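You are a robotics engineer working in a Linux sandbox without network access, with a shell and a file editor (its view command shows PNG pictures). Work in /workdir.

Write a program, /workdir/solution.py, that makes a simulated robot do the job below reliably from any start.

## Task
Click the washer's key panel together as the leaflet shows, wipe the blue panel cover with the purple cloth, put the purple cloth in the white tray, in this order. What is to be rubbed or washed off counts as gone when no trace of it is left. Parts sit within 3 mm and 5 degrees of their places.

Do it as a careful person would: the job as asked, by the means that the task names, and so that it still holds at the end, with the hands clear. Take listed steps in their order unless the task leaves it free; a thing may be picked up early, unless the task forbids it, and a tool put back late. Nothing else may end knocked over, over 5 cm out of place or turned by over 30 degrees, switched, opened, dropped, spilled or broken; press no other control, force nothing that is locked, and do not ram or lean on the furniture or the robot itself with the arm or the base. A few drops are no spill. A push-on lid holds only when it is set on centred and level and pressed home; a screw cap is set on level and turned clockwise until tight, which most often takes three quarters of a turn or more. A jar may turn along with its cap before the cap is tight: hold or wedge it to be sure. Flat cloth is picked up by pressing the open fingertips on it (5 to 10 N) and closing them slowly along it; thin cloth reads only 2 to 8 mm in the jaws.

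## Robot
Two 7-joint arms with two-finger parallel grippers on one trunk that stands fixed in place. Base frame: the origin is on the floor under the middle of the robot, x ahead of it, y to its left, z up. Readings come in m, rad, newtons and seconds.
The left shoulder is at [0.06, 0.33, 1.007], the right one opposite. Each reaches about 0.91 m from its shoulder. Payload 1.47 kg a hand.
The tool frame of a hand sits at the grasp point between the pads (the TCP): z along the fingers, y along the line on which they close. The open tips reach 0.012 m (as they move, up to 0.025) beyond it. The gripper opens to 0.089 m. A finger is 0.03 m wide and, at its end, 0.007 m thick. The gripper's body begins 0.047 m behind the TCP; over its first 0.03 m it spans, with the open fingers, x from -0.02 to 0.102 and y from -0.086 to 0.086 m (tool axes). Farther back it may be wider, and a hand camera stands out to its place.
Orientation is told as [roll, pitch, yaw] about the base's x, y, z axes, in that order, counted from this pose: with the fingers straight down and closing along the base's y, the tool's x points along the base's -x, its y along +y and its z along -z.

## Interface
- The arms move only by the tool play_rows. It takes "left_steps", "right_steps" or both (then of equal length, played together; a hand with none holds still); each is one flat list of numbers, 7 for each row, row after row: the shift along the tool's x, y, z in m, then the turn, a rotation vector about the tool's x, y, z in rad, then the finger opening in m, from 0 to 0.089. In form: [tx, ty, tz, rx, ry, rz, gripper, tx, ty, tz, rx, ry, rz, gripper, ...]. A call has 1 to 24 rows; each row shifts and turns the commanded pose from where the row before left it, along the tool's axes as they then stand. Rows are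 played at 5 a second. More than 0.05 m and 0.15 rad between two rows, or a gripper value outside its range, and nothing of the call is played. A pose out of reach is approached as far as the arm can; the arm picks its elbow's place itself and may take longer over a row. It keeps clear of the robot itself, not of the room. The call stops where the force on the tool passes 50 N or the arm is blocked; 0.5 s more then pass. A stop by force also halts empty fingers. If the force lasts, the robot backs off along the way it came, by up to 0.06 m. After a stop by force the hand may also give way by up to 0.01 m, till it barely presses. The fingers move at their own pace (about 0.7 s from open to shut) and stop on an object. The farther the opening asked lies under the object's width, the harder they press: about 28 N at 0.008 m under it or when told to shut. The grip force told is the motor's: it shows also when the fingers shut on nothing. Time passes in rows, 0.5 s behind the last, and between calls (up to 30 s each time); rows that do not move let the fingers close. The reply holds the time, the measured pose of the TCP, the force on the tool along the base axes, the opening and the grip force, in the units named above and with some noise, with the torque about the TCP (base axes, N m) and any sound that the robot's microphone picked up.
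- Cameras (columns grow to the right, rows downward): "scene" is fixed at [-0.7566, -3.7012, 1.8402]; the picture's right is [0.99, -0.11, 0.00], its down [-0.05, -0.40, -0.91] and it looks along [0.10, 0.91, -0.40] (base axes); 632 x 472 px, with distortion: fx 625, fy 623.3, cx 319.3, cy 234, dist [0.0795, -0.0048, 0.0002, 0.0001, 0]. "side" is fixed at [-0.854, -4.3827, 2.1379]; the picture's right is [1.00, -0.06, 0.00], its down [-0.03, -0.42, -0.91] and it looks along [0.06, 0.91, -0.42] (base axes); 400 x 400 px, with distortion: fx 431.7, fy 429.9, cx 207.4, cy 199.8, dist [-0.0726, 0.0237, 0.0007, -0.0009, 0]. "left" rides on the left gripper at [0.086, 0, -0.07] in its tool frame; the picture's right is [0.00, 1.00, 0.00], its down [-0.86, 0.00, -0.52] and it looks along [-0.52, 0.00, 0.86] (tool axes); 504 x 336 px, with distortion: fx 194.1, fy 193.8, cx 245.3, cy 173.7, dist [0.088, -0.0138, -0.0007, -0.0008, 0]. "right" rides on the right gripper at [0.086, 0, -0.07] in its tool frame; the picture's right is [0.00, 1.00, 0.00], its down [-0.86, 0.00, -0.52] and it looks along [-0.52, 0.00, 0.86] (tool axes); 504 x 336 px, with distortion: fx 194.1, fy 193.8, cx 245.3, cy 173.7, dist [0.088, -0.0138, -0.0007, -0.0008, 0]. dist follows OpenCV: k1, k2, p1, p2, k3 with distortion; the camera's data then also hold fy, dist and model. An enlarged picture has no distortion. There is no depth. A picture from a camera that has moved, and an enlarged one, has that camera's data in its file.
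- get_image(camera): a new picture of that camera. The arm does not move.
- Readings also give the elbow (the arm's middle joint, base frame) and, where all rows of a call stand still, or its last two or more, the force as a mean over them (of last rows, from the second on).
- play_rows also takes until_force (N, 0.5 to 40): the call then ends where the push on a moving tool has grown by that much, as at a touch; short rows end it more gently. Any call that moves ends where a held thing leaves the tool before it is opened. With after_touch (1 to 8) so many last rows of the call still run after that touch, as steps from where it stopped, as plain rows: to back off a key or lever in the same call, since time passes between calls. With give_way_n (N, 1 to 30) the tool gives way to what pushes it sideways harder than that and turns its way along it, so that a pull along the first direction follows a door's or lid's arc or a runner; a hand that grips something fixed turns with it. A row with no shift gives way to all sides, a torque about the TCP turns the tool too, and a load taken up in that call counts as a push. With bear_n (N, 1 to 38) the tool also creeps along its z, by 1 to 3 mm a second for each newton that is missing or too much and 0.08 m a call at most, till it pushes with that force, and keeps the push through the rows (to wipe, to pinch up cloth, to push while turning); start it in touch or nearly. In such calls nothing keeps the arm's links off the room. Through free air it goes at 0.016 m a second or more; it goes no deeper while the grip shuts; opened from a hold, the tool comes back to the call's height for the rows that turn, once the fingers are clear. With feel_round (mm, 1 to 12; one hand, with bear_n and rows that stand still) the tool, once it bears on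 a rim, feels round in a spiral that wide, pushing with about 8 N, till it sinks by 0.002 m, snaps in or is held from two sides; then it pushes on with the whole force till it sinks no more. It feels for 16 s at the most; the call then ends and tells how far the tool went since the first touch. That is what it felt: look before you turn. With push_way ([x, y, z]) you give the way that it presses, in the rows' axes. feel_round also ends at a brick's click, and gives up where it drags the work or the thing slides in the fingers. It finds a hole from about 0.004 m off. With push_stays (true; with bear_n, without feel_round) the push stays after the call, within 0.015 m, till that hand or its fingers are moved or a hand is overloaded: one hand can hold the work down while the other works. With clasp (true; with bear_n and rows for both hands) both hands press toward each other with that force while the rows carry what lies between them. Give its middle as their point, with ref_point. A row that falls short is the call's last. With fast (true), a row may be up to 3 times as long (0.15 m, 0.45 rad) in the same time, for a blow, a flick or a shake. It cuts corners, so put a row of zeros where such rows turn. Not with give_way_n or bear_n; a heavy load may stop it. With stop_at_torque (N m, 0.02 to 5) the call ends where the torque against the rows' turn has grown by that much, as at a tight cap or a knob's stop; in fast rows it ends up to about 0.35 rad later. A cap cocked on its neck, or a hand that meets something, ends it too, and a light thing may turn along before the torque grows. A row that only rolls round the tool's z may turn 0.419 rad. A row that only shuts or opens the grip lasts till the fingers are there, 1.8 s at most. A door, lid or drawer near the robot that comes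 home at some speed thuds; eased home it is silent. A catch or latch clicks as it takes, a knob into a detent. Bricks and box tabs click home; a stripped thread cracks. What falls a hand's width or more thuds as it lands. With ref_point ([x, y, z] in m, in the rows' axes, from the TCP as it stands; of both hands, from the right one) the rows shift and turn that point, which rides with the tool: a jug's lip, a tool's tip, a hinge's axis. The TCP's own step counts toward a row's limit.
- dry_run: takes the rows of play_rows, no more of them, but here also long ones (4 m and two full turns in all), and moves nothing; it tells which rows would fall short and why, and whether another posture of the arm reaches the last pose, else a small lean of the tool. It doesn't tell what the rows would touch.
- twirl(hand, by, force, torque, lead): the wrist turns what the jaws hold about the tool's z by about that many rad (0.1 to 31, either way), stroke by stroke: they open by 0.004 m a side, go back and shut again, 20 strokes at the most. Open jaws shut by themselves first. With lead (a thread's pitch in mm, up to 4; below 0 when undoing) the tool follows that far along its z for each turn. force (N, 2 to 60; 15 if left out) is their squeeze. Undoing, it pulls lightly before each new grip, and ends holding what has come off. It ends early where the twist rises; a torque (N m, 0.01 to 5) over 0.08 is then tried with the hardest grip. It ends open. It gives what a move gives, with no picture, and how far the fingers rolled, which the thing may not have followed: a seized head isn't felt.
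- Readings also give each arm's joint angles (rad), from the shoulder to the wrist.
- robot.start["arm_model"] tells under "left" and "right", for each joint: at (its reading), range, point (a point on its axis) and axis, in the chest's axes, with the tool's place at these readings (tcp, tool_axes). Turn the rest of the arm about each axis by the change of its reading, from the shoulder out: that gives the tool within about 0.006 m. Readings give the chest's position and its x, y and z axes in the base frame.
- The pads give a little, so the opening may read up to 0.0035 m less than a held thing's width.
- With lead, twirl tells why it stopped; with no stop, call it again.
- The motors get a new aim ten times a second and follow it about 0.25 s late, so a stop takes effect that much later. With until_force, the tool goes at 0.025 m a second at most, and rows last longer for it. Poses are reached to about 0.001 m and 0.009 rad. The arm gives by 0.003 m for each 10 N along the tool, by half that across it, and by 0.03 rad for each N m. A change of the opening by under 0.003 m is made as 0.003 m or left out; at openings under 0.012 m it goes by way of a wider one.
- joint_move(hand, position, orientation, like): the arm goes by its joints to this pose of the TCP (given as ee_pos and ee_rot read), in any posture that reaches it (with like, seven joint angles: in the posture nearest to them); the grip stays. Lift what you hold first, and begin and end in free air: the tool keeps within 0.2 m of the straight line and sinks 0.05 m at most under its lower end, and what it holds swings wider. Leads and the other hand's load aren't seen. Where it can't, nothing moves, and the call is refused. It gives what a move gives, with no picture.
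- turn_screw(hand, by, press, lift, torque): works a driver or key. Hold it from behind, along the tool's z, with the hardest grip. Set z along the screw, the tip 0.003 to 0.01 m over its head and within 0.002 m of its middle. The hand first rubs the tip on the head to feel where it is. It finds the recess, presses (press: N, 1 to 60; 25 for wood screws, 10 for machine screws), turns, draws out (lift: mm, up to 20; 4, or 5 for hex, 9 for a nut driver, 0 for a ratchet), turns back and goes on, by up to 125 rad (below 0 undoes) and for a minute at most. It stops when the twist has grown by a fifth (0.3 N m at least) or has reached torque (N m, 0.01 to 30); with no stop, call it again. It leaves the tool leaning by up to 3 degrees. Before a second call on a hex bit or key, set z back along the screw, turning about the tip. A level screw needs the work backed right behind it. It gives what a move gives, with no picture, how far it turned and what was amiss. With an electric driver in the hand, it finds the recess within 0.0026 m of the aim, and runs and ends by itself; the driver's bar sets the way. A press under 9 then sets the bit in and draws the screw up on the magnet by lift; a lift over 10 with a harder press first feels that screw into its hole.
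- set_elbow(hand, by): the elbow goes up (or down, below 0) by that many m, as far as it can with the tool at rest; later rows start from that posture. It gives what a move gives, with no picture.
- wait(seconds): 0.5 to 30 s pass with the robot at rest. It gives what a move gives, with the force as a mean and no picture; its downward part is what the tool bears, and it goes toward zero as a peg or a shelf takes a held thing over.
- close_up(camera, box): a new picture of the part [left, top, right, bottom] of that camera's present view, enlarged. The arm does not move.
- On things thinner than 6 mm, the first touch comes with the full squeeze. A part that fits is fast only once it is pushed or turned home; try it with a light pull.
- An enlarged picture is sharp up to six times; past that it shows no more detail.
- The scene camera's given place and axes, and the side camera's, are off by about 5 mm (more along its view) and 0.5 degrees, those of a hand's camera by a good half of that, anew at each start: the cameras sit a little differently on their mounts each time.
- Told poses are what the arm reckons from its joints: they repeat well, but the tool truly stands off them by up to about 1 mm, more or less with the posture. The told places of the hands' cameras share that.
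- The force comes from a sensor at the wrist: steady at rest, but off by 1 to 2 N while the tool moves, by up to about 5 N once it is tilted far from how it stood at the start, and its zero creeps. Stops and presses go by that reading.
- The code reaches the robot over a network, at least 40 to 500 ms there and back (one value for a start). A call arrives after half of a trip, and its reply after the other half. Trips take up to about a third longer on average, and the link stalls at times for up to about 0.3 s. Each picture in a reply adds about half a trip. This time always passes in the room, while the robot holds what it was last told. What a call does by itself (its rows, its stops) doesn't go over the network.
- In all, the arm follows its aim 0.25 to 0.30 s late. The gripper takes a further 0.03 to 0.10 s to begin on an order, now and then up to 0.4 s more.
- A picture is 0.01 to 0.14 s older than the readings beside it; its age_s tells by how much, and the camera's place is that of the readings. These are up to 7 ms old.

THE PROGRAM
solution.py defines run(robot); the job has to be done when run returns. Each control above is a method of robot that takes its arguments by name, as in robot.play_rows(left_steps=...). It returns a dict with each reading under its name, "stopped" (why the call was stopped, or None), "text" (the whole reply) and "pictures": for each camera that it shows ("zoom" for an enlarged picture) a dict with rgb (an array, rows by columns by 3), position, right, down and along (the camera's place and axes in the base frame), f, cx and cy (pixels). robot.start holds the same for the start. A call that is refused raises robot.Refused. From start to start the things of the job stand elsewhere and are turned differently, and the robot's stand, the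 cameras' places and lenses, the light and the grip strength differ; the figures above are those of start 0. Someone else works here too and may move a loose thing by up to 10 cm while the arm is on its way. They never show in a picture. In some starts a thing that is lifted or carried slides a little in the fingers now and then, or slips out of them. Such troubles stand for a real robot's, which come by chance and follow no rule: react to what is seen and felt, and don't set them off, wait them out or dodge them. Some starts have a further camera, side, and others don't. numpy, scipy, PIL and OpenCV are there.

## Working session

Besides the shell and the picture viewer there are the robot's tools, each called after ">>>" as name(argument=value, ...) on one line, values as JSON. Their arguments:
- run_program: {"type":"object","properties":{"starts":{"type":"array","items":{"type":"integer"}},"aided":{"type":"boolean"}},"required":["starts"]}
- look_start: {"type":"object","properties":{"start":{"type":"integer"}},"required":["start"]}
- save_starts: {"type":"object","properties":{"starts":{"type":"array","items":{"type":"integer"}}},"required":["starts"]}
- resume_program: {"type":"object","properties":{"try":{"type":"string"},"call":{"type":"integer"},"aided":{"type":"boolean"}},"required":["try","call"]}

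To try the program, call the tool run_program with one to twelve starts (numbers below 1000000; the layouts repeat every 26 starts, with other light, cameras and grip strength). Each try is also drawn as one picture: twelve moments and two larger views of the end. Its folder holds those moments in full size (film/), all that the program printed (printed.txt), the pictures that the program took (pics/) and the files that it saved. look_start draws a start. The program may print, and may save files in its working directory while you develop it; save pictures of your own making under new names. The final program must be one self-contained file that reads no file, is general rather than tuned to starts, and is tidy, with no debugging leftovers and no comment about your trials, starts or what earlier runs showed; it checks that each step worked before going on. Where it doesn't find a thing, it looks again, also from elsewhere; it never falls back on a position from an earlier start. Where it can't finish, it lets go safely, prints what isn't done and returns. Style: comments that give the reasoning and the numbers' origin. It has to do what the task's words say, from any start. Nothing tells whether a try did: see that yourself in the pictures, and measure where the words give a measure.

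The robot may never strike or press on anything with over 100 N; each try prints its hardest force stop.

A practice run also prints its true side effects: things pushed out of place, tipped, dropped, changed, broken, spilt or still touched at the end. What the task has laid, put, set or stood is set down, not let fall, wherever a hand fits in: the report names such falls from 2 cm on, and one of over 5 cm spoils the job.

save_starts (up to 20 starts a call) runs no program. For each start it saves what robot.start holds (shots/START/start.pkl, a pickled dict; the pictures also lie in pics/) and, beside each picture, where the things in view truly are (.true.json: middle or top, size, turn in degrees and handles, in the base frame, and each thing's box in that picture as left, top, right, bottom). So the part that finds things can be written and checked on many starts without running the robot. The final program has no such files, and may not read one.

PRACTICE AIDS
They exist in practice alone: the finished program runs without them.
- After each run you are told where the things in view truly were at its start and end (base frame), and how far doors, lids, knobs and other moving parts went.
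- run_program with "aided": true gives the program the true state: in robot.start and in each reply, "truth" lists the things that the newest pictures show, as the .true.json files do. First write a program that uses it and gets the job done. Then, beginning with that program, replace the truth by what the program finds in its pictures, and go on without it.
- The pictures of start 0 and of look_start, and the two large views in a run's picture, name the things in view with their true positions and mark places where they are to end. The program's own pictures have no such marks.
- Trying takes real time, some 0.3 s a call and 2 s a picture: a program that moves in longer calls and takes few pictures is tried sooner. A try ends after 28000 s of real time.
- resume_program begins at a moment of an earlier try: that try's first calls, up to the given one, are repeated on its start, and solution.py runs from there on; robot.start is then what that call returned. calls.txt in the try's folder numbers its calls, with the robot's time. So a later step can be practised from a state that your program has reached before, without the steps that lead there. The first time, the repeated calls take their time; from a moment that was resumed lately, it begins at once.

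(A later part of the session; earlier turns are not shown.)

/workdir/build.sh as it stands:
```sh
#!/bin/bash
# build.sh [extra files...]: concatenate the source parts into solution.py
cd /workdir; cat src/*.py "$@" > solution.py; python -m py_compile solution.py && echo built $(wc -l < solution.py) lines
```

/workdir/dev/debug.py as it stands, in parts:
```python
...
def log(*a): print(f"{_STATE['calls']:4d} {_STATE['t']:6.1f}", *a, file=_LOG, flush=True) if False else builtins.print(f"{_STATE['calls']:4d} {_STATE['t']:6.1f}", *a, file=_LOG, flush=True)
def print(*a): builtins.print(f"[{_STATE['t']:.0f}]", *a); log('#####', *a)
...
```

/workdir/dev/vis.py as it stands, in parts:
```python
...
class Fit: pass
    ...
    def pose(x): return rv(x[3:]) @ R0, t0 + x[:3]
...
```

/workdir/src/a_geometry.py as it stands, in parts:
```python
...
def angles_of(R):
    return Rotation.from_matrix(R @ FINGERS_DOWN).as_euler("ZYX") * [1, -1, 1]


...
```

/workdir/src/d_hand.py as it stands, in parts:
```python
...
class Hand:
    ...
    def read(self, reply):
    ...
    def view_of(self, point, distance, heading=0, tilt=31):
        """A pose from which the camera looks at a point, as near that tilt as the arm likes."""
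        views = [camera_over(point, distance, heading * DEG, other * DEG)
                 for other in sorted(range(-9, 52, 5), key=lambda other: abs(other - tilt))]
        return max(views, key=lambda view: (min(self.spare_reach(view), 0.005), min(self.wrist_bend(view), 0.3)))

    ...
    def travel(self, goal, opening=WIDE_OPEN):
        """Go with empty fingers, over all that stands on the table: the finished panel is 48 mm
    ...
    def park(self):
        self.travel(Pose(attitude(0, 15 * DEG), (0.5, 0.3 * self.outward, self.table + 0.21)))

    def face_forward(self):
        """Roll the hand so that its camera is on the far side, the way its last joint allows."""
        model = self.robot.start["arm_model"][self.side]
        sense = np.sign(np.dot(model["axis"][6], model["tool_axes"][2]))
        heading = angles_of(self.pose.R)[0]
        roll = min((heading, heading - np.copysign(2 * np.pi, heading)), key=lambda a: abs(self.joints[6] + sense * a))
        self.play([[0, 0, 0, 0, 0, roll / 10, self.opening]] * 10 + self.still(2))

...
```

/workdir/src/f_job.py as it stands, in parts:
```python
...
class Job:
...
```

```bash
cd /workdir; cat > dev/lg.sh <<'E'
#!/bin/bash
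# lg.sh RUN FROM TO [width]: the log between two robot times, fits of searches left out
awk -v a=$2 -v b=$3 '$2>=a && $2<=b' /workdir/runs/$1*/log.txt | grep -v "refine<search" | awk '/find_in_hand/{n++; if(n>3) next} !/find_in_hand/{n=0} {print}' | sed 's/  */ /g; s/\[ /[/g' | cut -c1-${4:-210}
E
chmod +x dev/lg.sh; dev/lg.sh 021_start30 100 228; dev/lg.sh 021_start31 110 135
```

```text
 61 100.6 L travel<find n=4 p=[729.9 73.9 850.7] a=[-0.1 14.9 0.1] d=[-0.5 0.3 -0.3] gap=88.8 F=[-0.2 0.3 0.4] q=[0.6 0.8 -0.3 1.3 0.2 0.8 0.3]
 62 100.6 PIC 19 left find<fit_board []
 62 100.6 fit board refine<find [760.8 50.9 759.6] [0.5 -0.1 -90. ] moved [-0.2 0.9 0.2] [0.5 -0.1 -0. ] share 0.87 weak 0.36 n 821
 62 100.6 fit board refine<find [760.8 50.9 759.6] [0.1 -0. -90. ] moved [-0. -0. 0.] [0.1 -0. -0. ] share 0.87 weak 0.45 n 822
 62 100.6 ##### Done: the board on its pins
 63 104.1 L travel<park n=11 p=[499.8 299.2 949.5] a=[-0.1 14.9 0.1] d=[-0.2 -0.8 -0.3] gap=88.8 F=[-0.4 0.1 0.4] q=[0.5 -0.3 -0.5 2.4 -0.2 0.7 0.2]
 64 107.2 R travel<free_spot n=10 p=[577.8 -19.9 936.2] a=[-0.2 30.7 0. ] d=[-0.4 -0.1 0. ] gap=88.8 F=[0.3 -0.7 0. ] q=[-1.8 -0.3 2.4 2. -0.2 0.4 0.8]
 65 107.2 PIC 20 right free_spot<hand_over_display []
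 66 110.1 R travel<survey n=8 p=[593.6 -230.1 956.3] a=[0.1 30.9 0. ] d=[0.5 -0.1 0.1] gap=88.8 F=[0.2 -0.5 0. ] q=[-1.8 0. 2. 2.3 -0.4 0.3 0.5]
 67 110.1 PIC 21 right survey<leads []
 68 115.0 R travel<find n=10 p=[720.3 -308.6 823.5] a=[0.1 21. 0.3] d=[1. -0.1 0.8] gap=88.8 F=[0.2 -0.2 0. ] q=[-2.6 -0.7 2.6 1.7 0.7 0.5 -0.4]
 70 115.0 PIC 22 right find<hand_over_display [(332, 504)]
 70 115.0 fit display refine<find [742.4 -307.9 740.4] [-4.2 0. -118.3] moved [0.5 -2.3 0.8] [-4.2 0. -0.2] share 0.76 weak 0.46 n 665
 70 115.0 fit display refine<find [743.2 -308.3 740.6] [0.1 -0.1 -118.3] moved [0. 0.1 0.1] [0.1 -0.1 0. ] share 0.87 weak 0.72 n 760
 71 119.7 R travel<hand_over_display n=15 p=[742.3 -309.7 819.5] a=[61.5 9.9 -0.3] d=[-0.2 -0. -0.1] gap=45.3 F=[0.7 0. 0.1] q=[-2.7 -1. 2.5 1.2 0.8 1.1 -1.5]
 72 121.3 R take<hand_over_display n=4 p=[742.6 -309.7 793.7] a=[61.9 10.4 -0.1] d=[0.1 -0. 0.1] gap=45.3 F=[0.7 0.3 0.1] q=[-2.8 -1. 2.5 1.2 0.8 1.1 -1.5]
 73 123.3 R touch<take n=6 p=[743. -309.2 770. ] a=[62. 10.4 -0.1] d=[0.5 0.5 0.3] gap=45.3 F=[0.7 0.2 0.3] q=[-2.7 -1.1 2.4 1.2 0.9 1.1 -1.5]
 74 124.5 R take<hand_over_display n=2 p=[743. -309.4 770.2] a=[61.9 10.4 -0.1] d=[0.5 0.3 0.5] gap=45.3 F=[0.8 0.1 -0.1] q=[-2.7 -1. 2.4 1.2 0.9 1.1 -1.5]
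 75 126.3 R jaws<take n=4 p=[742.9 -309.4 770.2] a=[61.9 10.3 -0.1] d=[0.4 0.3 0.5] gap=28.1 F=[1. 0. 0.4] q=[-2.7 -1. 2.4 1.2 0.9 1.1 -1.5]
 77 133.7 R carry<hand_over_display n=29 p=[670.9 49.5 779.4] a=[90. 10.1 0.1] d=[0.6 0.5 -0.7] gap=28.8 F=[0.6 0. 0. ] q=[-2.3 -1.2 2.5 0.9 0.8 1.2 -1.4]
 78 135.3 R touch<hand_over_display n=8 p=[671.2 49.9 776.5] a=[90. 10.2 0.1] d=[0. 0. 0.] gap=28.3 F=[0.2 0.3 0.6] q=[-2.3 -1.2 2.5 0.9 0.8 1.2 -1.4] stopped in row 4 
 79 140.9 R withdraw<insist n=24 p=[743.1 -309.8 796.4] a=[62.3 10.3 -0.2] d=[0.1 -0.4 -0.1] gap=28.3 F=[0.4 -0.1 -0.2] q=[-2.7 -1. 2.4 1.2 0.9 1.1 -1.5]
 80 143.6 R touch<withdraw n=11 p=[743.4 -310.2 776.4] a=[62.2 10.4 -0.2] d=[0. 0. 0.] gap=28.3 F=[0.5 0.2 0.6] q=[-2.7 -1.1 2.4 1.2 0.9 1.1 -1.5] stopped in row 9 
 81 145.3 R jaws<release n=4 p=[743.4 -310.2 776.5] a=[62.2 10.4 -0.2] d=[0. 0. 0.1] gap=38.4 F=[0.3 0.2 0.4] q=[-2.7 -1.1 2.4 1.2 0.9 1.1 -1.5]
 82 147.8 R withdraw<insist n=8 p=[743.2 -309.5 825.5] a=[62.2 10.4 -0.2] d=[-0.2 0.7 0. ] gap=38.4 F=[0.3 0.1 -0.1] q=[-2.7 -1. 2.4 1.2 0.9 1.2 -1.5]
 82 147.8 ##### the display cannot be set down: once more
 83 149.3 L travel<park n=4 p=[499.7 299.8 949.6] a=[-0.1 14.9 0.1] d=[-0.3 -0.2 -0.2] gap=88.8 F=[0.1 -0.3 0.3] q=[0.5 -0.3 -0.5 2.4 -0.2 0.7 0.2]
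 84 153.2 R travel<free_spot n=14 p=[578.1 -19.1 936. ] a=[0.1 31.2 -0. ] d=[-0.1 0.7 -0.2] gap=88.8 F=[0.4 -0.2 0. ] q=[-1.3 -0.8 1.8 2. 0.9 0.6 0.1]
 85 153.2 PIC 23 right free_spot<hand_over_display []
 86 156.1 R travel<survey n=8 p=[592.8 -229.1 956.3] a=[-0.1 31.1 -0.1] d=[-0.3 0.9 0.1] gap=88.8 F=[0.5 -0.3 0.2] q=[-1.3 -0.5 1.5 2.3 0.8 0.5 -0.4]
 87 156.1 PIC 24 right survey<leads []
 88 161.1 R travel<find n=10 p=[712.2 -322.9 822.6] a=[-0. 20.7 -0. ] d=[-0.2 -0.4 -0.7] gap=88.8 F=[0.4 -0.3 0. ] q=[-2.4 -0.8 2.2 1.7 1. 0.7 -0.6]
 90 161.1 PIC 25 right find<hand_over_display [(332, 504)]
 90 161.1 fit display refine<find [735.8 -322.4 740.2] [-3.9 0.1 -118.6] moved [0.8 -1.7 0.1] [-3.9 0.1 -0.2] share 0.77 weak 0.51 n 673
 90 161.1 fit display refine<find [736.6 -322.8 740.4] [0.1 -0. -118.6] moved [-0. 0.1 -0.1] [0.1 -0. 0. ] share 0.86 weak 0.70 n 757
 91 165.8 R travel<hand_over_display n=15 p=[735.2 -323.9 819.2] a=[61.3 10.1 -0. ] d=[-0.6 0.3 -0.2] gap=45.3 F=[0.5 -0.2 0.1] q=[-2.7 -0.9 2.4 1.3 0.8 1.1 -1.5]
 92 167.4 R take<hand_over_display n=4 p=[735.6 -324.3 793.4] a=[61.3 10.1 -0. ] d=[-0.2 -0.1 -0. ] gap=45.3 F=[0.5 -0.1 0.1] q=[-2.7 -1. 2.5 1.3 0.8 1.1 -1.5]
 93 169.4 R touch<take n=6 p=[735.7 -324.3 769.8] a=[61.3 10.1 -0. ] d=[-0. -0.1 0.4] gap=45.3 F=[0.2 -0.2 0.4] q=[-2.7 -1. 2.5 1.3 0.9 1. -1.5]
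 94 170.6 R take<hand_over_display n=2 p=[735.7 -324.3 769.8] a=[61.3 10.1 -0. ] d=[-0. -0.1 0.4] gap=45.3 F=[0.2 -0.1 0.5] q=[-2.7 -1. 2.5 1.3 0.9 1. -1.5]
 95 172.4 R jaws<take n=4 p=[735.7 -324.3 769.8] a=[61.3 10.1 -0. ] d=[-0. -0.1 0.4] gap=28.1 F=[0.2 0. 0.4] q=[-2.7 -1. 2.5 1.3 0.9 1. -1.5]
 97 179.8 R carry<hand_over_display n=29 p=[670. 47.6 780.1] a=[89.9 10.1 -0.1] d=[0.1 -0.7 0.2] gap=28.3 F=[0.2 -0.1 -0.1] q=[-2.4 -1.1 2.6 1. 0.7 1.1 -1.3]
 98 181.7 R touch<hand_over_display n=8 p=[669.7 47.6 772.8] a=[89.8 10.1 -0.1] d=[0. 0. 0.] gap=28.3 F=[0.5 0.1 0.6] q=[-2.4 -1.1 2.6 1. 0.7 1.1 -1.3] stopped in row 5 
 99 183.9 R jaws<release n=4 p=[669.7 47.6 772.8] a=[89.9 10.1 -0.1] d=[0. 0. 0.] gap=45.5 F=[0.5 0.1 0.3] q=[-2.4 -1.1 2.6 1. 0.7 1.1 -1.3]
 100 185.9 R travel<park n=6 p=[669.5 47.5 825.6] a=[89.9 10.1 -0.1] d=[-0.2 -0.1 0.1] gap=45.5 F=[0.4 0. 0.2] q=[-2.4 -1.1 2.6 1. 0.7 1.2 -1.3]
 101 189.7 R travel<park n=15 p=[500.5 -299.6 950.8] a=[-0. 15. 0.] d=[0.5 0.4 0.3] gap=88.8 F=[0.4 -0.2 0.1] q=[-1. -0.5 1. 2.4 0.5 0.8 -0.3]
 102 193.5 L travel<display_on_header n=15 p=[760.2 210.6 862.7] a=[-89.8 19.8 -0.1] d=[-0.7 0.3 -0.3] gap=88.8 F=[0.6 -0.6 -0.8] q=[0.2 1. -0.2 0.8 0.5 1.3 -1.7]
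 104 193.5 PIC 26 left display_on_header<fit_display [(332, 504)]
 104 193.5 fit other display_on_header<fit_display [762.4 157.5 762.2] [-0. -0. -89.8] moved [-1.6 1.5 -0.4] [-0. -0. 0.2] share 0.07 weak 0.00 n 42
 104 193.5 fit board display_on_header<fit_display [760.3 51.5 759.8] [-0.1 -0. -89.8] moved [-0.5 -0.5 0.2] [-0.1 -0. 0.2] share 0.79 weak 0.54 n 530
 105 196.6 L travel<find n=7 p=[669.3 74.6 836.2] a=[-90.1 19.9 -0.2] d=[-0.7 0.2 0.3] gap=88.8 F=[0.8 -0.9 -0.7] q=[0.5 0.7 -0.2 1.4 0.6 1. -1.6]
 107 196.6 PIC 27 left find<fit_display [(332, 504)]
 107 196.6 fit display refine<find [670.4 45.7 740. ] [1.1 -0.4 -91. ] moved [4.3 0.4 -0.5] [1.1 -0.4 -1. ] share 0.74 weak 0.58 n 628
 107 196.6 fit display refine<find [670.2 45.8 739.9] [0. -0.1 -91. ] moved [0. 0. 0.1] [0. -0.1 0. ] share 0.74 weak 0.59 n 631
 108 199.3 L take<fit_display n=5 p=[670.3 45.1 799.2] a=[-90.8 19.9 -0.1] d=[0.2 -0.1 -0.1] gap=45.3 F=[0.8 -0.9 -0.6] q=[0.5 0.8 -0.2 1.4 0.6 0.9 -1.6]
 109 201.3 L touch<take n=6 p=[670.4 45.6 775.4] a=[-90.8 19.9 -0.1] d=[0.2 0.5 0.1] gap=45.3 F=[0.6 -1.2 -0.3] q=[0.5 0.9 -0.2 1.4 0.6 0.9 -1.6]
 110 202.5 L take<fit_display n=2 p=[670.3 45.6 775.5] a=[-90.8 19.9 -0.1] d=[0.1 0.5 0.2] gap=45.3 F=[0.7 -1.4 -0.2] q=[0.5 0.9 -0.2 1.4 0.6 0.9 -1.6]
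 111 204.2 L jaws<take n=4 p=[670.3 45.6 775.5] a=[-90.8 19.9 -0.1] d=[0.1 0.5 0.2] gap=28.1 F=[0.7 -1.2 -0.1] q=[0.5 0.9 -0.2 1.4 0.6 0.9 -1.6]
 112 208.4 L carry<fit_display n=17 p=[760. 156.1 813.9] a=[-89.8 19.9 -0.1] d=[-0.1 -0.2 -0.5] gap=28.1 F=[0.6 -1. -0.7] q=[0.2 1.1 -0.2 0.9 0.6 1.2 -1.6]
 114 208.4 PIC 28 left lower_into_seat<fit_display [(332, 504)]
 114 208.4 fit display find_in_hand<lower_into_seat [759.7 156.4 778.1] [0. 0.8 -90. ] moved [-0.1 -0.1 -0.2] [0. 0.8 0.1] share 0.72 weak 0.23 n 571
 114 208.4 fit display find_in_hand<lower_into_seat [759.7 156.4 778.1] [-0.1 0.8 -90. ] moved [-0.1 -0.2 2.8] [-0.1 0.8 0.1] share 0.72 weak 0.23 n 568
 114 208.4 fit display find_in_hand<lower_into_seat [759.7 156.4 778.1] [-0. 0.8 -90. ] moved [-0.1 -0.2 -3.2] [-0. 0.8 0.1] share 0.72 weak 0.23 n 570
 115 216.5 L withdraw<insist n=13 p=[670.9 46. 834.1] a=[-90.7 20. -0.2] d=[0.6 0.4 -0.1] gap=28.1 F=[0.9 -0.8 -0.9] q=[0.5 0.8 -0.2 1.4 0.6 1. -1.6]
 116 221.9 L touch<withdraw n=22 p=[670.8 46.3 775.6] a=[-90.7 20. -0.1] d=[0. 0. 0.] gap=28.1 F=[0.7 -1.2 -0.2] q=[0.5 0.9 -0.2 1.4 0.6 0.9 -1.6] stopped in row 22
 117 223.7 L jaws<release n=4 p=[669.9 46.2 775.5] a=[-90.7 20. -0.2] d=[-0.9 -0.1 -0.1] gap=38.0 F=[1. -1.2 -0.6] q=[0.5 0.9 -0.2 1.4 0.6 0.9 -1.6]
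 118 226.1 L withdraw<insist n=8 p=[670.1 46.3 824.8] a=[-90.7 20. -0.2] d=[-0.7 0. -0. ] gap=38.0 F=[0.8 -0.9 -0.7] q=[0.5 0.8 -0.2 1.4 0.6 1. -1.6]
 118 226.1 ##### the black display is not seen in the fingers as it should be: once more
 76 110.8 R travel<find n=6 p=[746.9 -276.4 823.9] a=[-0.1 21. -0.1] d=[0.3 0.1 -0.3] gap=89.0 F=[0.5 0.6 0.5] q=[-2.5 -0.9 2.4 1.6 0.8 0.6 -0.4]
 78 110.8 PIC 25 right find<hand_over_display [(332, 504)]
 78 110.8 fit display refine<find [771.2 -276.4 740.8] [-2.2 -0. -66.4] moved [-0.3 -0.6 -0.3] [-2.2 -0. 0. ] share 0.76 weak 0.62 n 671
 78 110.8 fit display refine<find [771.7 -276.2 740.9] [0.1 -0. -66.4] moved [0. 0. -0.5] [0.1 -0. -0. ] share 0.78 weak 0.66 n 685
 79 116.3 R travel<hand_over_display n=22 p=[770.3 -278.4 821.6] a=[114.7 10.1 -4.3] d=[-0.4 -0.1 0.2] gap=44.8 F=[0.4 -0.4 -0.1] q=[-2.9 -1.2 2.5 0.7 0.8 1.4 -2.2]
 80 117.7 R take<hand_over_display n=4 p=[768.8 -278.7 795.1] a=[114.1 10.2 -4. ] d=[-0.4 0.3 -0.2] gap=44.8 F=[-0.1 -0.2 -0.5] q=[-2.9 -1.2 2.5 0.8 0.8 1.4 -2.2]
 81 119.5 R touch<take n=6 p=[770.7 -278.1 771.1] a=[114.1 10.3 -3.9] d=[0.2 0.1 -0.2] gap=44.8 F=[-0.1 0.1 -0.4] q=[-2.9 -1.3 2.5 0.7 0.8 1.3 -2.2]
 82 120.5 R take<hand_over_display n=2 p=[770.9 -278.1 771.6] a=[114.1 10.2 -4. ] d=[0.4 0.1 0.3] gap=44.8 F=[0.2 0.1 0.1] q=[-2.9 -1.3 2.5 0.7 0.8 1.3 -2.2]
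 83 122.1 R jaws<take n=4 p=[771. -279.2 771.5] a=[114.1 10.2 -4. ] d=[0.5 -1. 0.2] gap=28.5 F=[0.2 0. 0.4] q=[-2.9 -1.3 2.5 0.7 0.8 1.3 -2.2]
 84 126.2 R carry<hand_over_display n=28 p=[705.9 -71. 803.9] a=[98.9 10.6 -1.7] d=[0. 0. 0.] gap=0.0 F=[0. 0.4 0.1] q=[-2.4 -1.1 2.4 1.1 0.9 1.2 -1.8] stopped in row 17 (right hand): the held thing left the to
 85 128.0 R withdraw<insist n=6 p=[705.9 -70.9 825.7] a=[98.9 10.5 -1.7] d=[0. 0.1 -0.6] gap=0.0 F=[0.5 0. 0.1] q=[-2.4 -1. 2.4 1.1 0.9 1.2 -1.7]
 85 128.0 ##### the black display slipped out of the fingers: once more
 86 129.4 L travel<park n=4 p=[499.8 300.3 949.2] a=[-0.1 14.8 0.1] d=[-0.2 0.3 -0.2] gap=89.0 F=[-0.2 -0.1 -0.1] q=[0.7 -0.3 -0.6 2.4 -0.3 0.7 0.3]
 87 134.1 R travel<free_spot n=19 p=[578. -19.9 936.6] a=[-0.2 30.8 0.2] d=[-0.1 -0. -0.4] gap=89.0 F=[0.4 -0.1 0.4] q=[-1.3 -0.9 1.7 2. 0.9 0.7 0. ]
 88 134.1 PIC 26 right free_spot<hand_over_display []
```

```bash
cd /workdir && for s in 30 31 32; do grep " R " runs/021_start$s/log.txt | head -12 | sed 's/  */ /g; s/\[ /[/g; s/d=\[.*q=/q=/' | cut -c1-150; echo; done; for s in 30 31 32; do grep " L " runs/021_start$s/log.txt | head -12 | sed 's/  */ /g; s/\[ /[/g; s/d=\[.*q=/q=/' | cut -c1-150; grep MOUNT runs/021_start$s/log.txt; done
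python - <<'E'
import numpy as np
P=np.array([-0.7566,-3.7012,1.8402]); r=np.array([0.99,-0.11,0]); d=np.array([-0.05,-0.40,-0.91]); a=np.array([0.10,0.91,-0.40])
for u,v,z in ((420,228,0),(400,231,0),(470,222,0),(500,133,.74),(440,137,.74)):
    ray=a+r*(u-319.3)/625+d*(v-234)/623; print((u,v),(P+ray*(z-P[2])/ray[2]).round(2))
E
```

```text
 2 6.3 R face_forward<prepare n=12 p=[475.8 -636.1 1033.3] a=[-0. -0.1 -0.2] q=[-0.4 0.1 -0.2 1.7 0. 1.3 -0.7]
 3 9.3 R travel<park n=11 p=[499.4 -299.7 950. ] a=[-0.2 15. 0.1] q=[-0.1 -0.3 0.2 2.4 0. 0.7 0. ]
 22 39.8 R travel<survey n=6 p=[593.3 -229.6 955.5] a=[0.1 30.7 -0.1] q=[-0.1 -0. 0.3 2.3 -0.3 0.3 0.4]
 24 45.0 R travel<calibrate n=14 p=[585.2 -58.3 851. ] a=[-80. 30.8 0.2] q=[0.4 0.8 0.3 1.4 -0.7 1.4 2.3]
 27 49.1 R travel<calibrate n=12 p=[603.9 -104.6 856.5] a=[-40. 1.4 -0.2] q=[-0.1 0.6 0.6 1.7 -0.4 1. 1.4]
 30 53.0 R travel<calibrate n=11 p=[571.9 -94.5 856.3] a=[0.1 20.8 -0.2] q=[-0.2 0.4 0.6 2.1 -0.8 0.5 1. ]
 33 56.9 R travel<calibrate n=11 p=[604. -84.9 857.4] a=[40. 1.2 -0.2] q=[-0.2 0.7 0.8 1.6 -0.6 1.1 0.1]
 36 60.9 R travel<calibrate n=12 p=[585.6 -131. 851.6] a=[80.2 31. -0.3] q=[-0.9 0.9 1.3 2. -0.6 0.6 -0.8]
 39 65.6 R travel<park n=15 p=[500.3 -300.1 950.2] a=[-0. 14.9 0.1] q=[-2.1 0.4 2.2 2.4 -0.5 0.8 0.5]
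 64 107.2 R travel<free_spot n=10 p=[577.8 -19.9 936.2] a=[-0.2 30.7 0. ] q=[-1.8 -0.3 2.4 2. -0.2 0.4 0.8]
 66 110.1 R travel<survey n=8 p=[593.6 -230.1 956.3] a=[0.1 30.9 0. ] q=[-1.8 0. 2. 2.3 -0.4 0.3 0.5]
 68 115.0 R travel<find n=10 p=[720.3 -308.6 823.5] a=[0.1 21. 0.3] q=[-2.6 -0.7 2.6 1.7 0.7 0.5 -0.4]

 2 6.0 R face_forward<prepare n=12 p=[454.7 -88.3 1031.2] a=[0.2 -0.2 0. ] q=[0.4 -0.1 0.2 1.9 0. 1.3 0.5]
 3 8.4 R travel<park n=9 p=[500.3 -299.8 949.9] a=[0.2 15. 0.1] q=[0.2 -0.2 -0.1 2.4 -0.1 0.7 0.1]
 22 34.7 R travel<survey n=6 p=[592.8 -229.7 955.8] a=[0.1 30.8 -0. ] q=[0.2 -0. 0. 2.3 -0.3 0.3 0.4]
 24 41.2 R travel<survey n=9 p=[624.1 -0.3 955.6] a=[-0.1 31.2 0. ] q=[0.5 0.4 0.1 1.8 -0.6 0.6 1. ]
 26 45.6 R travel<calibrate n=13 p=[575.2 19.2 856.3] a=[-79.6 30.9 -0.3] q=[0.8 0.9 -0.1 1. -0.4 1.5 2.2]
 29 49.1 R travel<calibrate n=12 p=[593.8 -27.8 862.8] a=[-40.2 1.1 0.1] q=[0.4 0.6 0.2 1.5 -0.2 1. 1.3]
 32 52.3 R travel<calibrate n=11 p=[562.4 -17.3 862.2] a=[-0.1 21.1 -0.1] q=[0.4 0.4 0.2 2. -0.5 0.5 1. ]
 35 55.4 R travel<calibrate n=11 p=[594.6 -7.9 861.9] a=[39.8 1. 0.1] q=[0.2 0.7 0.4 1.5 -0.3 1. 0. ]
 38 58.8 R travel<calibrate n=12 p=[575.7 -53.9 857.4] a=[79.9 31. -0.1] q=[-0.5 0.6 1. 2. -0. 0.5 -1.1]
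 41 62.8 R travel<park n=15 p=[500.8 -300.1 951.2] a=[0.2 15. 0. ] q=[-0.9 -0.4 1. 2.4 0.5 0.8 -0.3]
 68 101.4 R travel<free_spot n=10 p=[577.8 -19.7 936.9] a=[0.1 30.9 0.1] q=[-1.4 -0.6 1.9 2. 0.6 0.5 0.3]
 70 103.9 R travel<survey n=8 p=[592.4 -229.8 956.8] a=[0.1 30.9 0. ] q=[-1.3 -0.3 1.5 2.3 0.5 0.4 -0.1]

 2 6.0 R face_forward<prepare n=12 p=[460.8 -656.3 1009. ] a=[-0. -0.1 0. ] q=[-0.7 0.1 0.1 1.8 -0. 1.3 -0.7]
 3 9.0 R travel<park n=12 p=[500. -299.6 949.7] a=[0. 14.9 -0.3] q=[-0.5 -0.3 0.5 2.4 0.2 0.7 -0.1]
 22 34.5 R travel<survey n=6 p=[593.8 -229.8 955.8] a=[-0.4 31.1 0.4] q=[-0.5 -0. 0.7 2.3 -0.3 0.3 0.4]
 24 41.2 R travel<survey n=9 p=[622.3 -0.1 955.6] a=[0.2 31.1 -0.2] q=[-0. 0.5 0.7 1.8 -0.9 0.8 1.2]
 26 45.8 R travel<calibrate n=14 p=[575.6 -80.9 850.5] a=[-79.7 30.9 -0.2] q=[0.3 0.7 0.5 1.5 -0.8 1.4 2.4]
 29 49.1 R travel<calibrate n=12 p=[594.2 -128. 856.2] a=[-40.2 1. 0. ] q=[-0.3 0.6 0.8 1.8 -0.5 1. 1.4]
 32 52.1 R travel<calibrate n=11 p=[561.8 -117. 855.7] a=[-0.1 21. 0.1] q=[-0.4 0.3 0.8 2.2 -0.8 0.5 1.1]
 35 55.2 R travel<calibrate n=11 p=[594.6 -108.1 856.3] a=[40.1 1.1 -0. ] q=[-0.4 0.7 1. 1.7 -0.7 1.1 0.1]
 38 58.5 R travel<calibrate n=12 p=[575.4 -154.4 851.4] a=[80.3 31.1 -0.4] q=[-1. 1. 1.3 2.1 -0.7 0.7 -0.8]
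 41 62.6 R travel<park n=16 p=[499.9 -299.8 951.4] a=[0.1 15. 0. ] q=[-2. 0.5 2.1 2.4 -0.6 0.8 0.5]
 74 120.1 R travel<free_spot n=10 p=[577.4 -19.2 936.6] a=[0.1 30.8 -0.1] q=[-1.7 -0.3 2.3 2. -0.1 0.4 0.7]
 76 122.6 R travel<survey n=8 p=[592.9 -230.2 956.5] a=[-0.1 31. -0. ] q=[-1.8 0.1 2. 2.3 -0.4 0.4 0.6]

 1 3.1 L face_forward<prepare n=12 p=[398.1 236.3 1040.2] a=[0. -0.1 0. ] q=[0.6 -0.5 -0.3 2.2 -0.1 1.3 0.4]
 4 11.9 L travel<survey n=9 p=[582.7 79.9 955.4] a=[-0. 30.9 0.1] q=[0.6 0.1 -0.1 2.1 -0.5 0.5 0.9]
 6 17.1 L travel<calibrate n=13 p=[587.1 11.7 846.4] a=[-80.2 31.3 0.3] q=[-0.1 0.5 0.6 1.9 0.4 0.5 -1.3]
 9 21.1 L travel<calibrate n=12 p=[604.4 -35.9 851.4] a=[-40. 1.3 0.2] q=[0.6 0.7 0.1 1.3 -0. 1.1 -0.1]
 12 25.1 L travel<calibrate n=11 p=[573.4 -25.4 851.3] a=[0.2 20.8 -0.1] q=[0.9 0.5 -0.2 1.9 -0.2 0.5 0.8]
 15 28.9 L travel<calibrate n=11 p=[605.1 -15.8 851.3] a=[39.9 1.3 0.2] q=[0.7 0.7 -0.2 1.4 0.1 1.1 1.2]
 18 33.0 L travel<calibrate n=12 p=[587.9 -53.4 848.6] a=[79.9 26.1 0. ] q=[0.9 1.1 -0.5 0.8 0. 1.6 2.1]
 21 37.8 L travel<park n=15 p=[499.6 299.4 949.4] a=[0.2 15.1 -0.1] q=[0.9 -0.4 -0.8 2.4 -0.4 0.7 0.4]
 40 68.2 L travel<survey n=9 p=[582.7 80.5 955. ] a=[-0.3 30.7 0.1] q=[1. 0.1 -0.6 2.1 -0.4 0.5 0.8]
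 42 71.7 L travel<find n=7 p=[723.5 51.2 850.6] a=[0. 30.9 -0.2] q=[0.7 0.7 -0.4 1.6 -0. 0.4 0.5]
 46 75.2 L travel<survey n=7 p=[583. 79.9 955.5] a=[0.2 30.9 -0.1] q=[1.1 0.1 -0.7 2.1 -0.4 0.5 0.8]
 48 78.7 L travel<find n=7 p=[640.1 86.5 831.4] a=[-1.5 15.1 -0.1] q=[0.7 0.6 -0.4 1.8 0.1 0.6 0.3]
  20   33.0 MOUNT [ 1.  -0.1 -4.4] [-0.2 -0.  -0.2] cover [592.7  33.7 739.8] [  0.    0.1 -90.3] miss 1.04 5
  38   60.9 MOUNT [ 3.3 -0.   1.3] [-0.1 -0.   0. ] cover [591.6  32.9 740.5] [ -0.2  -0.  -90.2] miss 1.01 5
 1 3.0 L face_forward<prepare n=12 p=[410.1 214.8 1089.3] a=[-0.1 -0.1 0.1] q=[0.7 -0.4 -0.3 2.1 -0.1 1.5 0.4]
 4 10.8 L travel<survey n=9 p=[582.6 80.1 956. ] a=[0.1 30.8 -0.3] q=[0.7 0.1 -0.2 2.1 -0.5 0.5 0.9]
 6 15.7 L travel<calibrate n=14 p=[573.8 85.7 852.9] a=[-79.8 31.2 0.3] q=[0. 0.4 0.3 2.1 0.7 0.6 -1.6]
 9 19.2 L travel<calibrate n=12 p=[592.1 38.6 858.1] a=[-40.1 0.9 0.1] q=[0.6 0.6 -0.1 1.6 0. 1. -0.2]
 12 22.3 L travel<calibrate n=11 p=[560.2 48.5 857.1] a=[-0.1 20.9 0.1] q=[0.9 0.3 -0.3 2.1 -0.2 0.4 0.7]
 15 25.4 L travel<calibrate n=11 p=[592.3 58.9 858.4] a=[39.8 1. -0.2] q=[0.7 0.6 -0.3 1.6 0.2 1. 1.1]
 18 28.9 L travel<calibrate n=12 p=[573.8 12. 852.1] a=[79.9 31.2 0.1] q=[1.1 0.9 -0.6 1.2 -0. 1.4 2. ]
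 21 32.9 L travel<park n=15 p=[500. 299.9 949.6] a=[0.1 15.2 0.1] q=[1.1 -0.4 -0.9 2.4 -0.5 0.8 0.5]
 42 65.2 L travel<survey n=9 p=[582.7 78.9 954.8] a=[-0.1 30.5 0.2] q=[1.3 0.2 -0.8 2.1 -0.3 0.4 0.8]
 44 68.3 L travel<find n=7 p=[724.1 49. 850.4] a=[-0.1 31.1 0.2] q=[0.8 0.8 -0.4 1.6 0.1 0.4 0.5]
 48 70.8 L travel<survey n=7 p=[583.8 80. 955.3] a=[-0.1 31. 0.2] q=[1.3 0.2 -0.9 2.1 -0.3 0.4 0.8]
 50 73.9 L travel<find n=7 p=[632.3 109.3 831.1] a=[4.7 14.9 -0.1] q=[0.9 0.6 -0.5 1.9 0.2 0.6 0.3]
  20   28.9 MOUNT [0.1 0.5 3.3] [0.  0.3 0.1] cover [579.2 107.4 739.4] [  0.   -0.  -89.7] miss 0.87 5
  40   58.8 MOUNT [1.7 2.9 3.6] [0.1 0.5 0.1] cover [577.6 107.4 741.3] [  0.1   0.1 -89.6] miss 0.88 5
 1 3.0 L face_forward<prepare n=12 p=[363.7 144.4 1091.1] a=[0. -0.2 -0. ] q=[0.5 -0.4 0. 2.1 0. 1.5 0.5]
 4 11.4 L travel<survey n=9 p=[582.8 79.7 955.6] a=[-0.1 30.9 0.1] q=[0.4 0.1 0.1 2.1 -0.6 0.5 0.9]
 6 16.2 L travel<calibrate n=13 p=[580.9 -10.4 854.7] a=[-79.9 31.2 0. ] q=[-0.2 0.6 0.8 1.9 0.1 0.4 -1. ]
 9 19.4 L travel<calibrate n=12 p=[598. -56.9 859.8] a=[-40.2 0.9 0.1] q=[0.5 0.8 0.3 1.2 -0.2 1.1 0. ]
 12 22.5 L travel<calibrate n=11 p=[567.5 -47.9 859.3] a=[0.1 21. -0.3] q=[0.7 0.5 -0. 1.8 -0.4 0.6 1. ]
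 15 25.8 L travel<calibrate n=11 p=[598.6 -37.1 859.5] a=[40.2 1. -0. ] q=[0.6 0.7 -0. 1.3 -0. 1.1 1.3]
 18 28.9 L travel<calibrate n=11 p=[583.2 -67.6 859.1] a=[79.9 21.1 -0.2] q=[0.9 1. -0.3 0.8 -0.1 1.5 2.1]
 21 32.7 L travel<park n=14 p=[499.8 300.2 949.8] a=[0. 14.7 0.1] q=[0.6 -0.3 -0.5 2.4 -0.2 0.7 0.2]
 42 65.0 L travel<survey n=9 p=[583.1 79.9 955.4] a=[0.1 31.1 -0.1] q=[0.7 0.1 -0.2 2.1 -0.5 0.5 0.9]
 44 70.6 L travel<find n=7 p=[723.8 52. 850.2] a=[0.1 31.1 -0.1] q=[0.6 0.7 -0.2 1.6 -0.3 0.4 0.7]
 48 73.1 L travel<survey n=7 p=[583.1 80. 956. ] a=[0.2 31.1 -0.1] q=[0.8 0.1 -0.3 2.1 -0.5 0.5 0.9]
 50 78.7 L travel<find n=7 p=[635. 48.3 830.5] a=[-2.6 15. 0.1] q=[0.6 0.6 -0.1 1.7 -0.1 0.6 0.5]
  20   28.9 MOUNT [1.  2.9 4.2] [-0.1  0.  -0.4] cover [581.9  12.2 739.8] [  0.1   0.3 -88.7] miss 0.88 5
  40   58.5 MOUNT [-1.6 -1.6 -1.6] [-0.1  0.4  0.1] cover [580.1  12.2 741.1] [ -0.    0.1 -89. ] miss 0.89 5
(420, 228) [0.47 0.51 0.  ]
(400, 231) [0.3  0.47 0.  ]
(470, 222) [0.88 0.59 0.  ]
(500, 133) [0.96 0.41 0.74]
(440, 137) [0.52 0.35 0.74]
```

View /workdir/runs/021_start31/film.png

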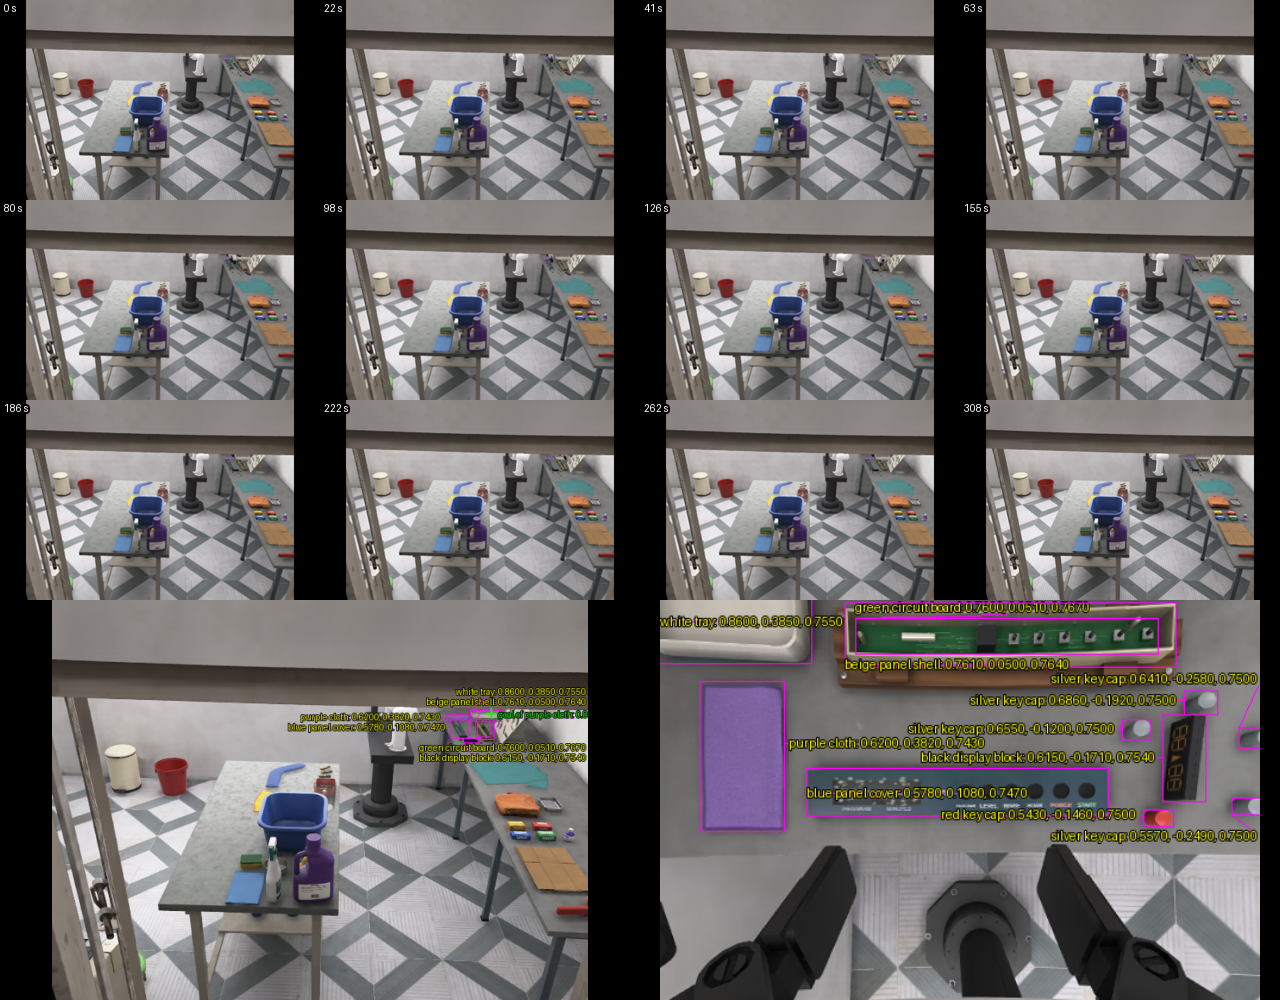

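```bash
cd /workdir && cat > dev/ex20.py <<'E'
def run(robot):
    job = Job(robot)
    def tell(h, what): builtins.print(what, h.side, 't', _STATE['t'], np.round(h.joints, 2), np.round(h.reply[h.side + '_elbow'], 3), (h.pose.t*1000).round(1), np.degrees(angles_of(h.pose.R)).round(1), [l for l in h.reply['text'].split('\n') if not l.startswith(('left_', 'right_', 'chest', 'time', 'head pan'))])
    def elbow(h):
        h.read(robot.set_elbow(hand=h.side, by=0.2)); tell(h, 'elbow')
    def jm(h, p, like):
        h.read(robot.joint_move(hand=h.side, position=p, orientation=[0, 0, np.pi], like=like)); h.aim = h.pose; tell(h, 'jm')
    for h in (job.left, job.right): h.face_forward()
    for h in (job.right, job.left):
        h.park(); tell(h, 'park')
        p = np.array([0.59, 0.033 - (0.13 if h is job.right else 0.06), 0.754])
        for rep in range(2):
            for heading, tilt in ((-80, 31), (-40, 1), (0, 21), (40, 1), (80, 31)):
                h.travel(h.view_of(p, 0.2, heading, tilt)); tell(h, 'view')
                if rep: elbow(h)
            h.park(); tell(h, 'park')
            elbow(h)
            jm(h, [0.56, 0.28*h.outward, 0.96], [0, 0.1, 0, 2.0, 0, 1.1, 0])
            h.park(); tell(h, 'park')
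E
./build.sh dev/debug.py dev/ex20.py
```

```text
built 1417 lines
```

>>> run_program(starts=[30])

```text
start 30: the program ran to its end; ended at 126 s after 50 calls; force stops 0; side effects: none; picture: runs/022_start30/film.png
truly, at the start (base frame, m): green circuit board middle [0.669, 0.061, 0.747], turned -91.0 degrees; black display block middle [0.744, -0.309, 0.746], turned -118.0 degrees; blue panel cover middle [0.592, 0.033, 0.747], turned -90.0 degrees; silver key cap middle [0.625, -0.264, 0.75], turned -147.0 degrees; silver key cap middle [0.649, -0.147, 0.75], turned 179.0 degrees; silver key cap middle [0.723, -0.192, 0.75], turned -179.0 degrees; silver key cap middle [0.649, -0.187, 0.75], turned 178.0 degrees; red key cap middle [0.568, -0.217, 0.75], turned -162.0 degrees; green key cap middle [0.769, -0.22, 0.75], turned 171.0 degrees; purple cloth middle [0.62, 0.382, 0.743], its own corners [[0.53, 0.426, 0.742], [0.531, 0.425, 0.745], [0.71, 0.421, 0.745], [0.709, 0.424, 0.742]], 56% lying open; panel tray top [0.86, 0.385, 0.744], turned -90.0 degrees; teal t-shirt middle [0.771, -0.689, 0.742], its own corners (two of the hem, then the upper outer ends) [[0.565, -0.887, 0.742], [0.518, -0.557, 0.742], [0.85, -0.424, 0.743], [0.92, -0.923, 0.743]], the middle of its top edge [0.972, -0.661, 0.742], 100% lying open
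truly, at the end (base frame, m): green circuit board middle [0.669, 0.061, 0.747], turned -91.0 degrees; black display block middle [0.744, -0.309, 0.746], turned -118.0 degrees; blue panel cover middle [0.592, 0.033, 0.747], turned -90.0 degrees; silver key cap middle [0.625, -0.264, 0.75], turned -147.0 degrees; silver key cap middle [0.649, -0.147, 0.75], turned 179.0 degrees; silver key cap middle [0.723, -0.192, 0.75], turned -179.0 degrees; silver key cap middle [0.649, -0.187, 0.75], turned 178.0 degrees; red key cap middle [0.568, -0.217, 0.75], turned -162.0 degrees; green key cap middle [0.769, -0.22, 0.75], turned 171.0 degrees; purple cloth middle [0.62, 0.382, 0.743], its own corners [[0.53, 0.426, 0.742], [0.531, 0.425, 0.745], [0.71, 0.421, 0.745], [0.709, 0.424, 0.742]], 56% lying open; panel tray top [0.86, 0.385, 0.744], turned -90.0 degrees; beige panel shell middle [0.76, 0.05, 0.764], turned -90.0 degrees; white tray middle [0.86, 0.385, 0.755], turned -90.0 degrees
4  0.47  0.24  1.91  0.67  0.56 -1.5 ] [0.23 0.28 1.25] [583.1   9.8 849.7] [-80.1  31.2  -0.2] ["left joints allow a turn about the tool's z of: [2.618, -4.712]"]
elbow left t 100.8 [ 0.24  0.46  0.24  1.91  0.67  0.56 -1.5 ] [0.23 0.28 1.25] [583.1   9.8 849.8] [-80.1  31.2  -0.2] ['left hand out of reach, approached as far as the arm can: row 1']
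view left t 104.0 [ 0.74  0.74 -0.21  1.32  0.15  1.08 -0.19] [0.24 0.18 1.19] [600.8 -37.  855.2] [-40.2   0.8   0.3] ["left joints allow a turn about the tool's z of: [3.142, -3.491]"]
elbow left t 105.1 [ 0.74  0.74 -0.21  1.32  0.15  1.08 -0.19] [0.24 0.18 1.19] [600.8 -37.  855.4] [-40.3   0.8   0.3] ['left hand out of reach, approached as far as the arm can: row 1']
view left t 108.1 [ 1.13  0.52 -0.52  1.88  0.02  0.52  0.69] [0.16 0.17 1.24] [569.4 -27.2 854.7] [ 0.2 21.2 -0.2] ["left joints allow a turn about the tool's z of: [4.189, -2.967]"]
elbow left t 109.4 [ 0.96  0.48 -0.34  1.87 -0.16  0.52  0.81] [0.18 0.19 1.24] [569.6 -27.2 854.7] [ 0.2 21.3 -0.1] ['left hand out of reach, approached as far as the arm can: row 1']
view left t 112.4 [ 0.79  0.72 -0.3   1.36  0.2   1.09  1.16] [0.23 0.18 1.19] [602.1 -17.5 855.6] [39.7  1.1  0.2] ["left joints allow a turn about the tool's z of: [4.538, -2.094]"]
elbow left t 113.5 [ 0.79  0.72 -0.3   1.36  0.2   1.09  1.16] [0.23 0.18 1.19] [602.2 -17.4 855.6] [39.7  1.1  0.2] ['left hand out of reach, approached as far as the arm can: row 1']
view left t 116.7 [ 0.98  1.11 -0.52  0.77  0.07  1.55  2.06] [0.24 0.11 1.1 ] [585.  -55.4 852.7] [80.  25.9 -0.1] ["left joints allow a turn about the tool's z of: [5.411, -1.047]"]
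elbow left t 118.0 [ 0.9   1.07 -0.31  0.77 -0.12  1.56  2.12] [0.25 0.12 1.1 ] [584.9 -55.5 852.9] [80.  25.9 -0.1] ['left hand out of reach, approached as far as the arm can: row 1']
park left t 121.8 [ 0.63 -0.29 -0.53  2.43 -0.26  0.71  0.27] [0.04 0.38 1.3 ] [499.7 299.6 950.2] [ 0.2 15.2 -0.1] ["left joints allow a turn about the tool's z of: [3.84, -2.967]"]
elbow left t 122.9 [ 0.63 -0.29 -0.53  2.43 -0.26  0.71  0.27] [0.04 0.38 1.3 ] [499.7 299.5 950.1] [ 0.2 15.2 -0. ] ['left hand out of reach, approached as far as the arm can: row 1']
jm left t 124.5 [ 0.11  0.12 -0.01  1.92  0.    1.1   0.1 ] [0.14 0.32 1.29] [560.4 279.8 960.2] [0.1 0.1 0.1] []
park left t 126.3 [ 0.1  -0.25 -0.03  2.44 -0.04  0.7   0.1 ] [0.04 0.33 1.3 ] [499.3 300.  949.8] [ 0.1 14.9 -0.2] ["left joints allow a turn about the tool's z of: [3.316, -3.142]"]
```

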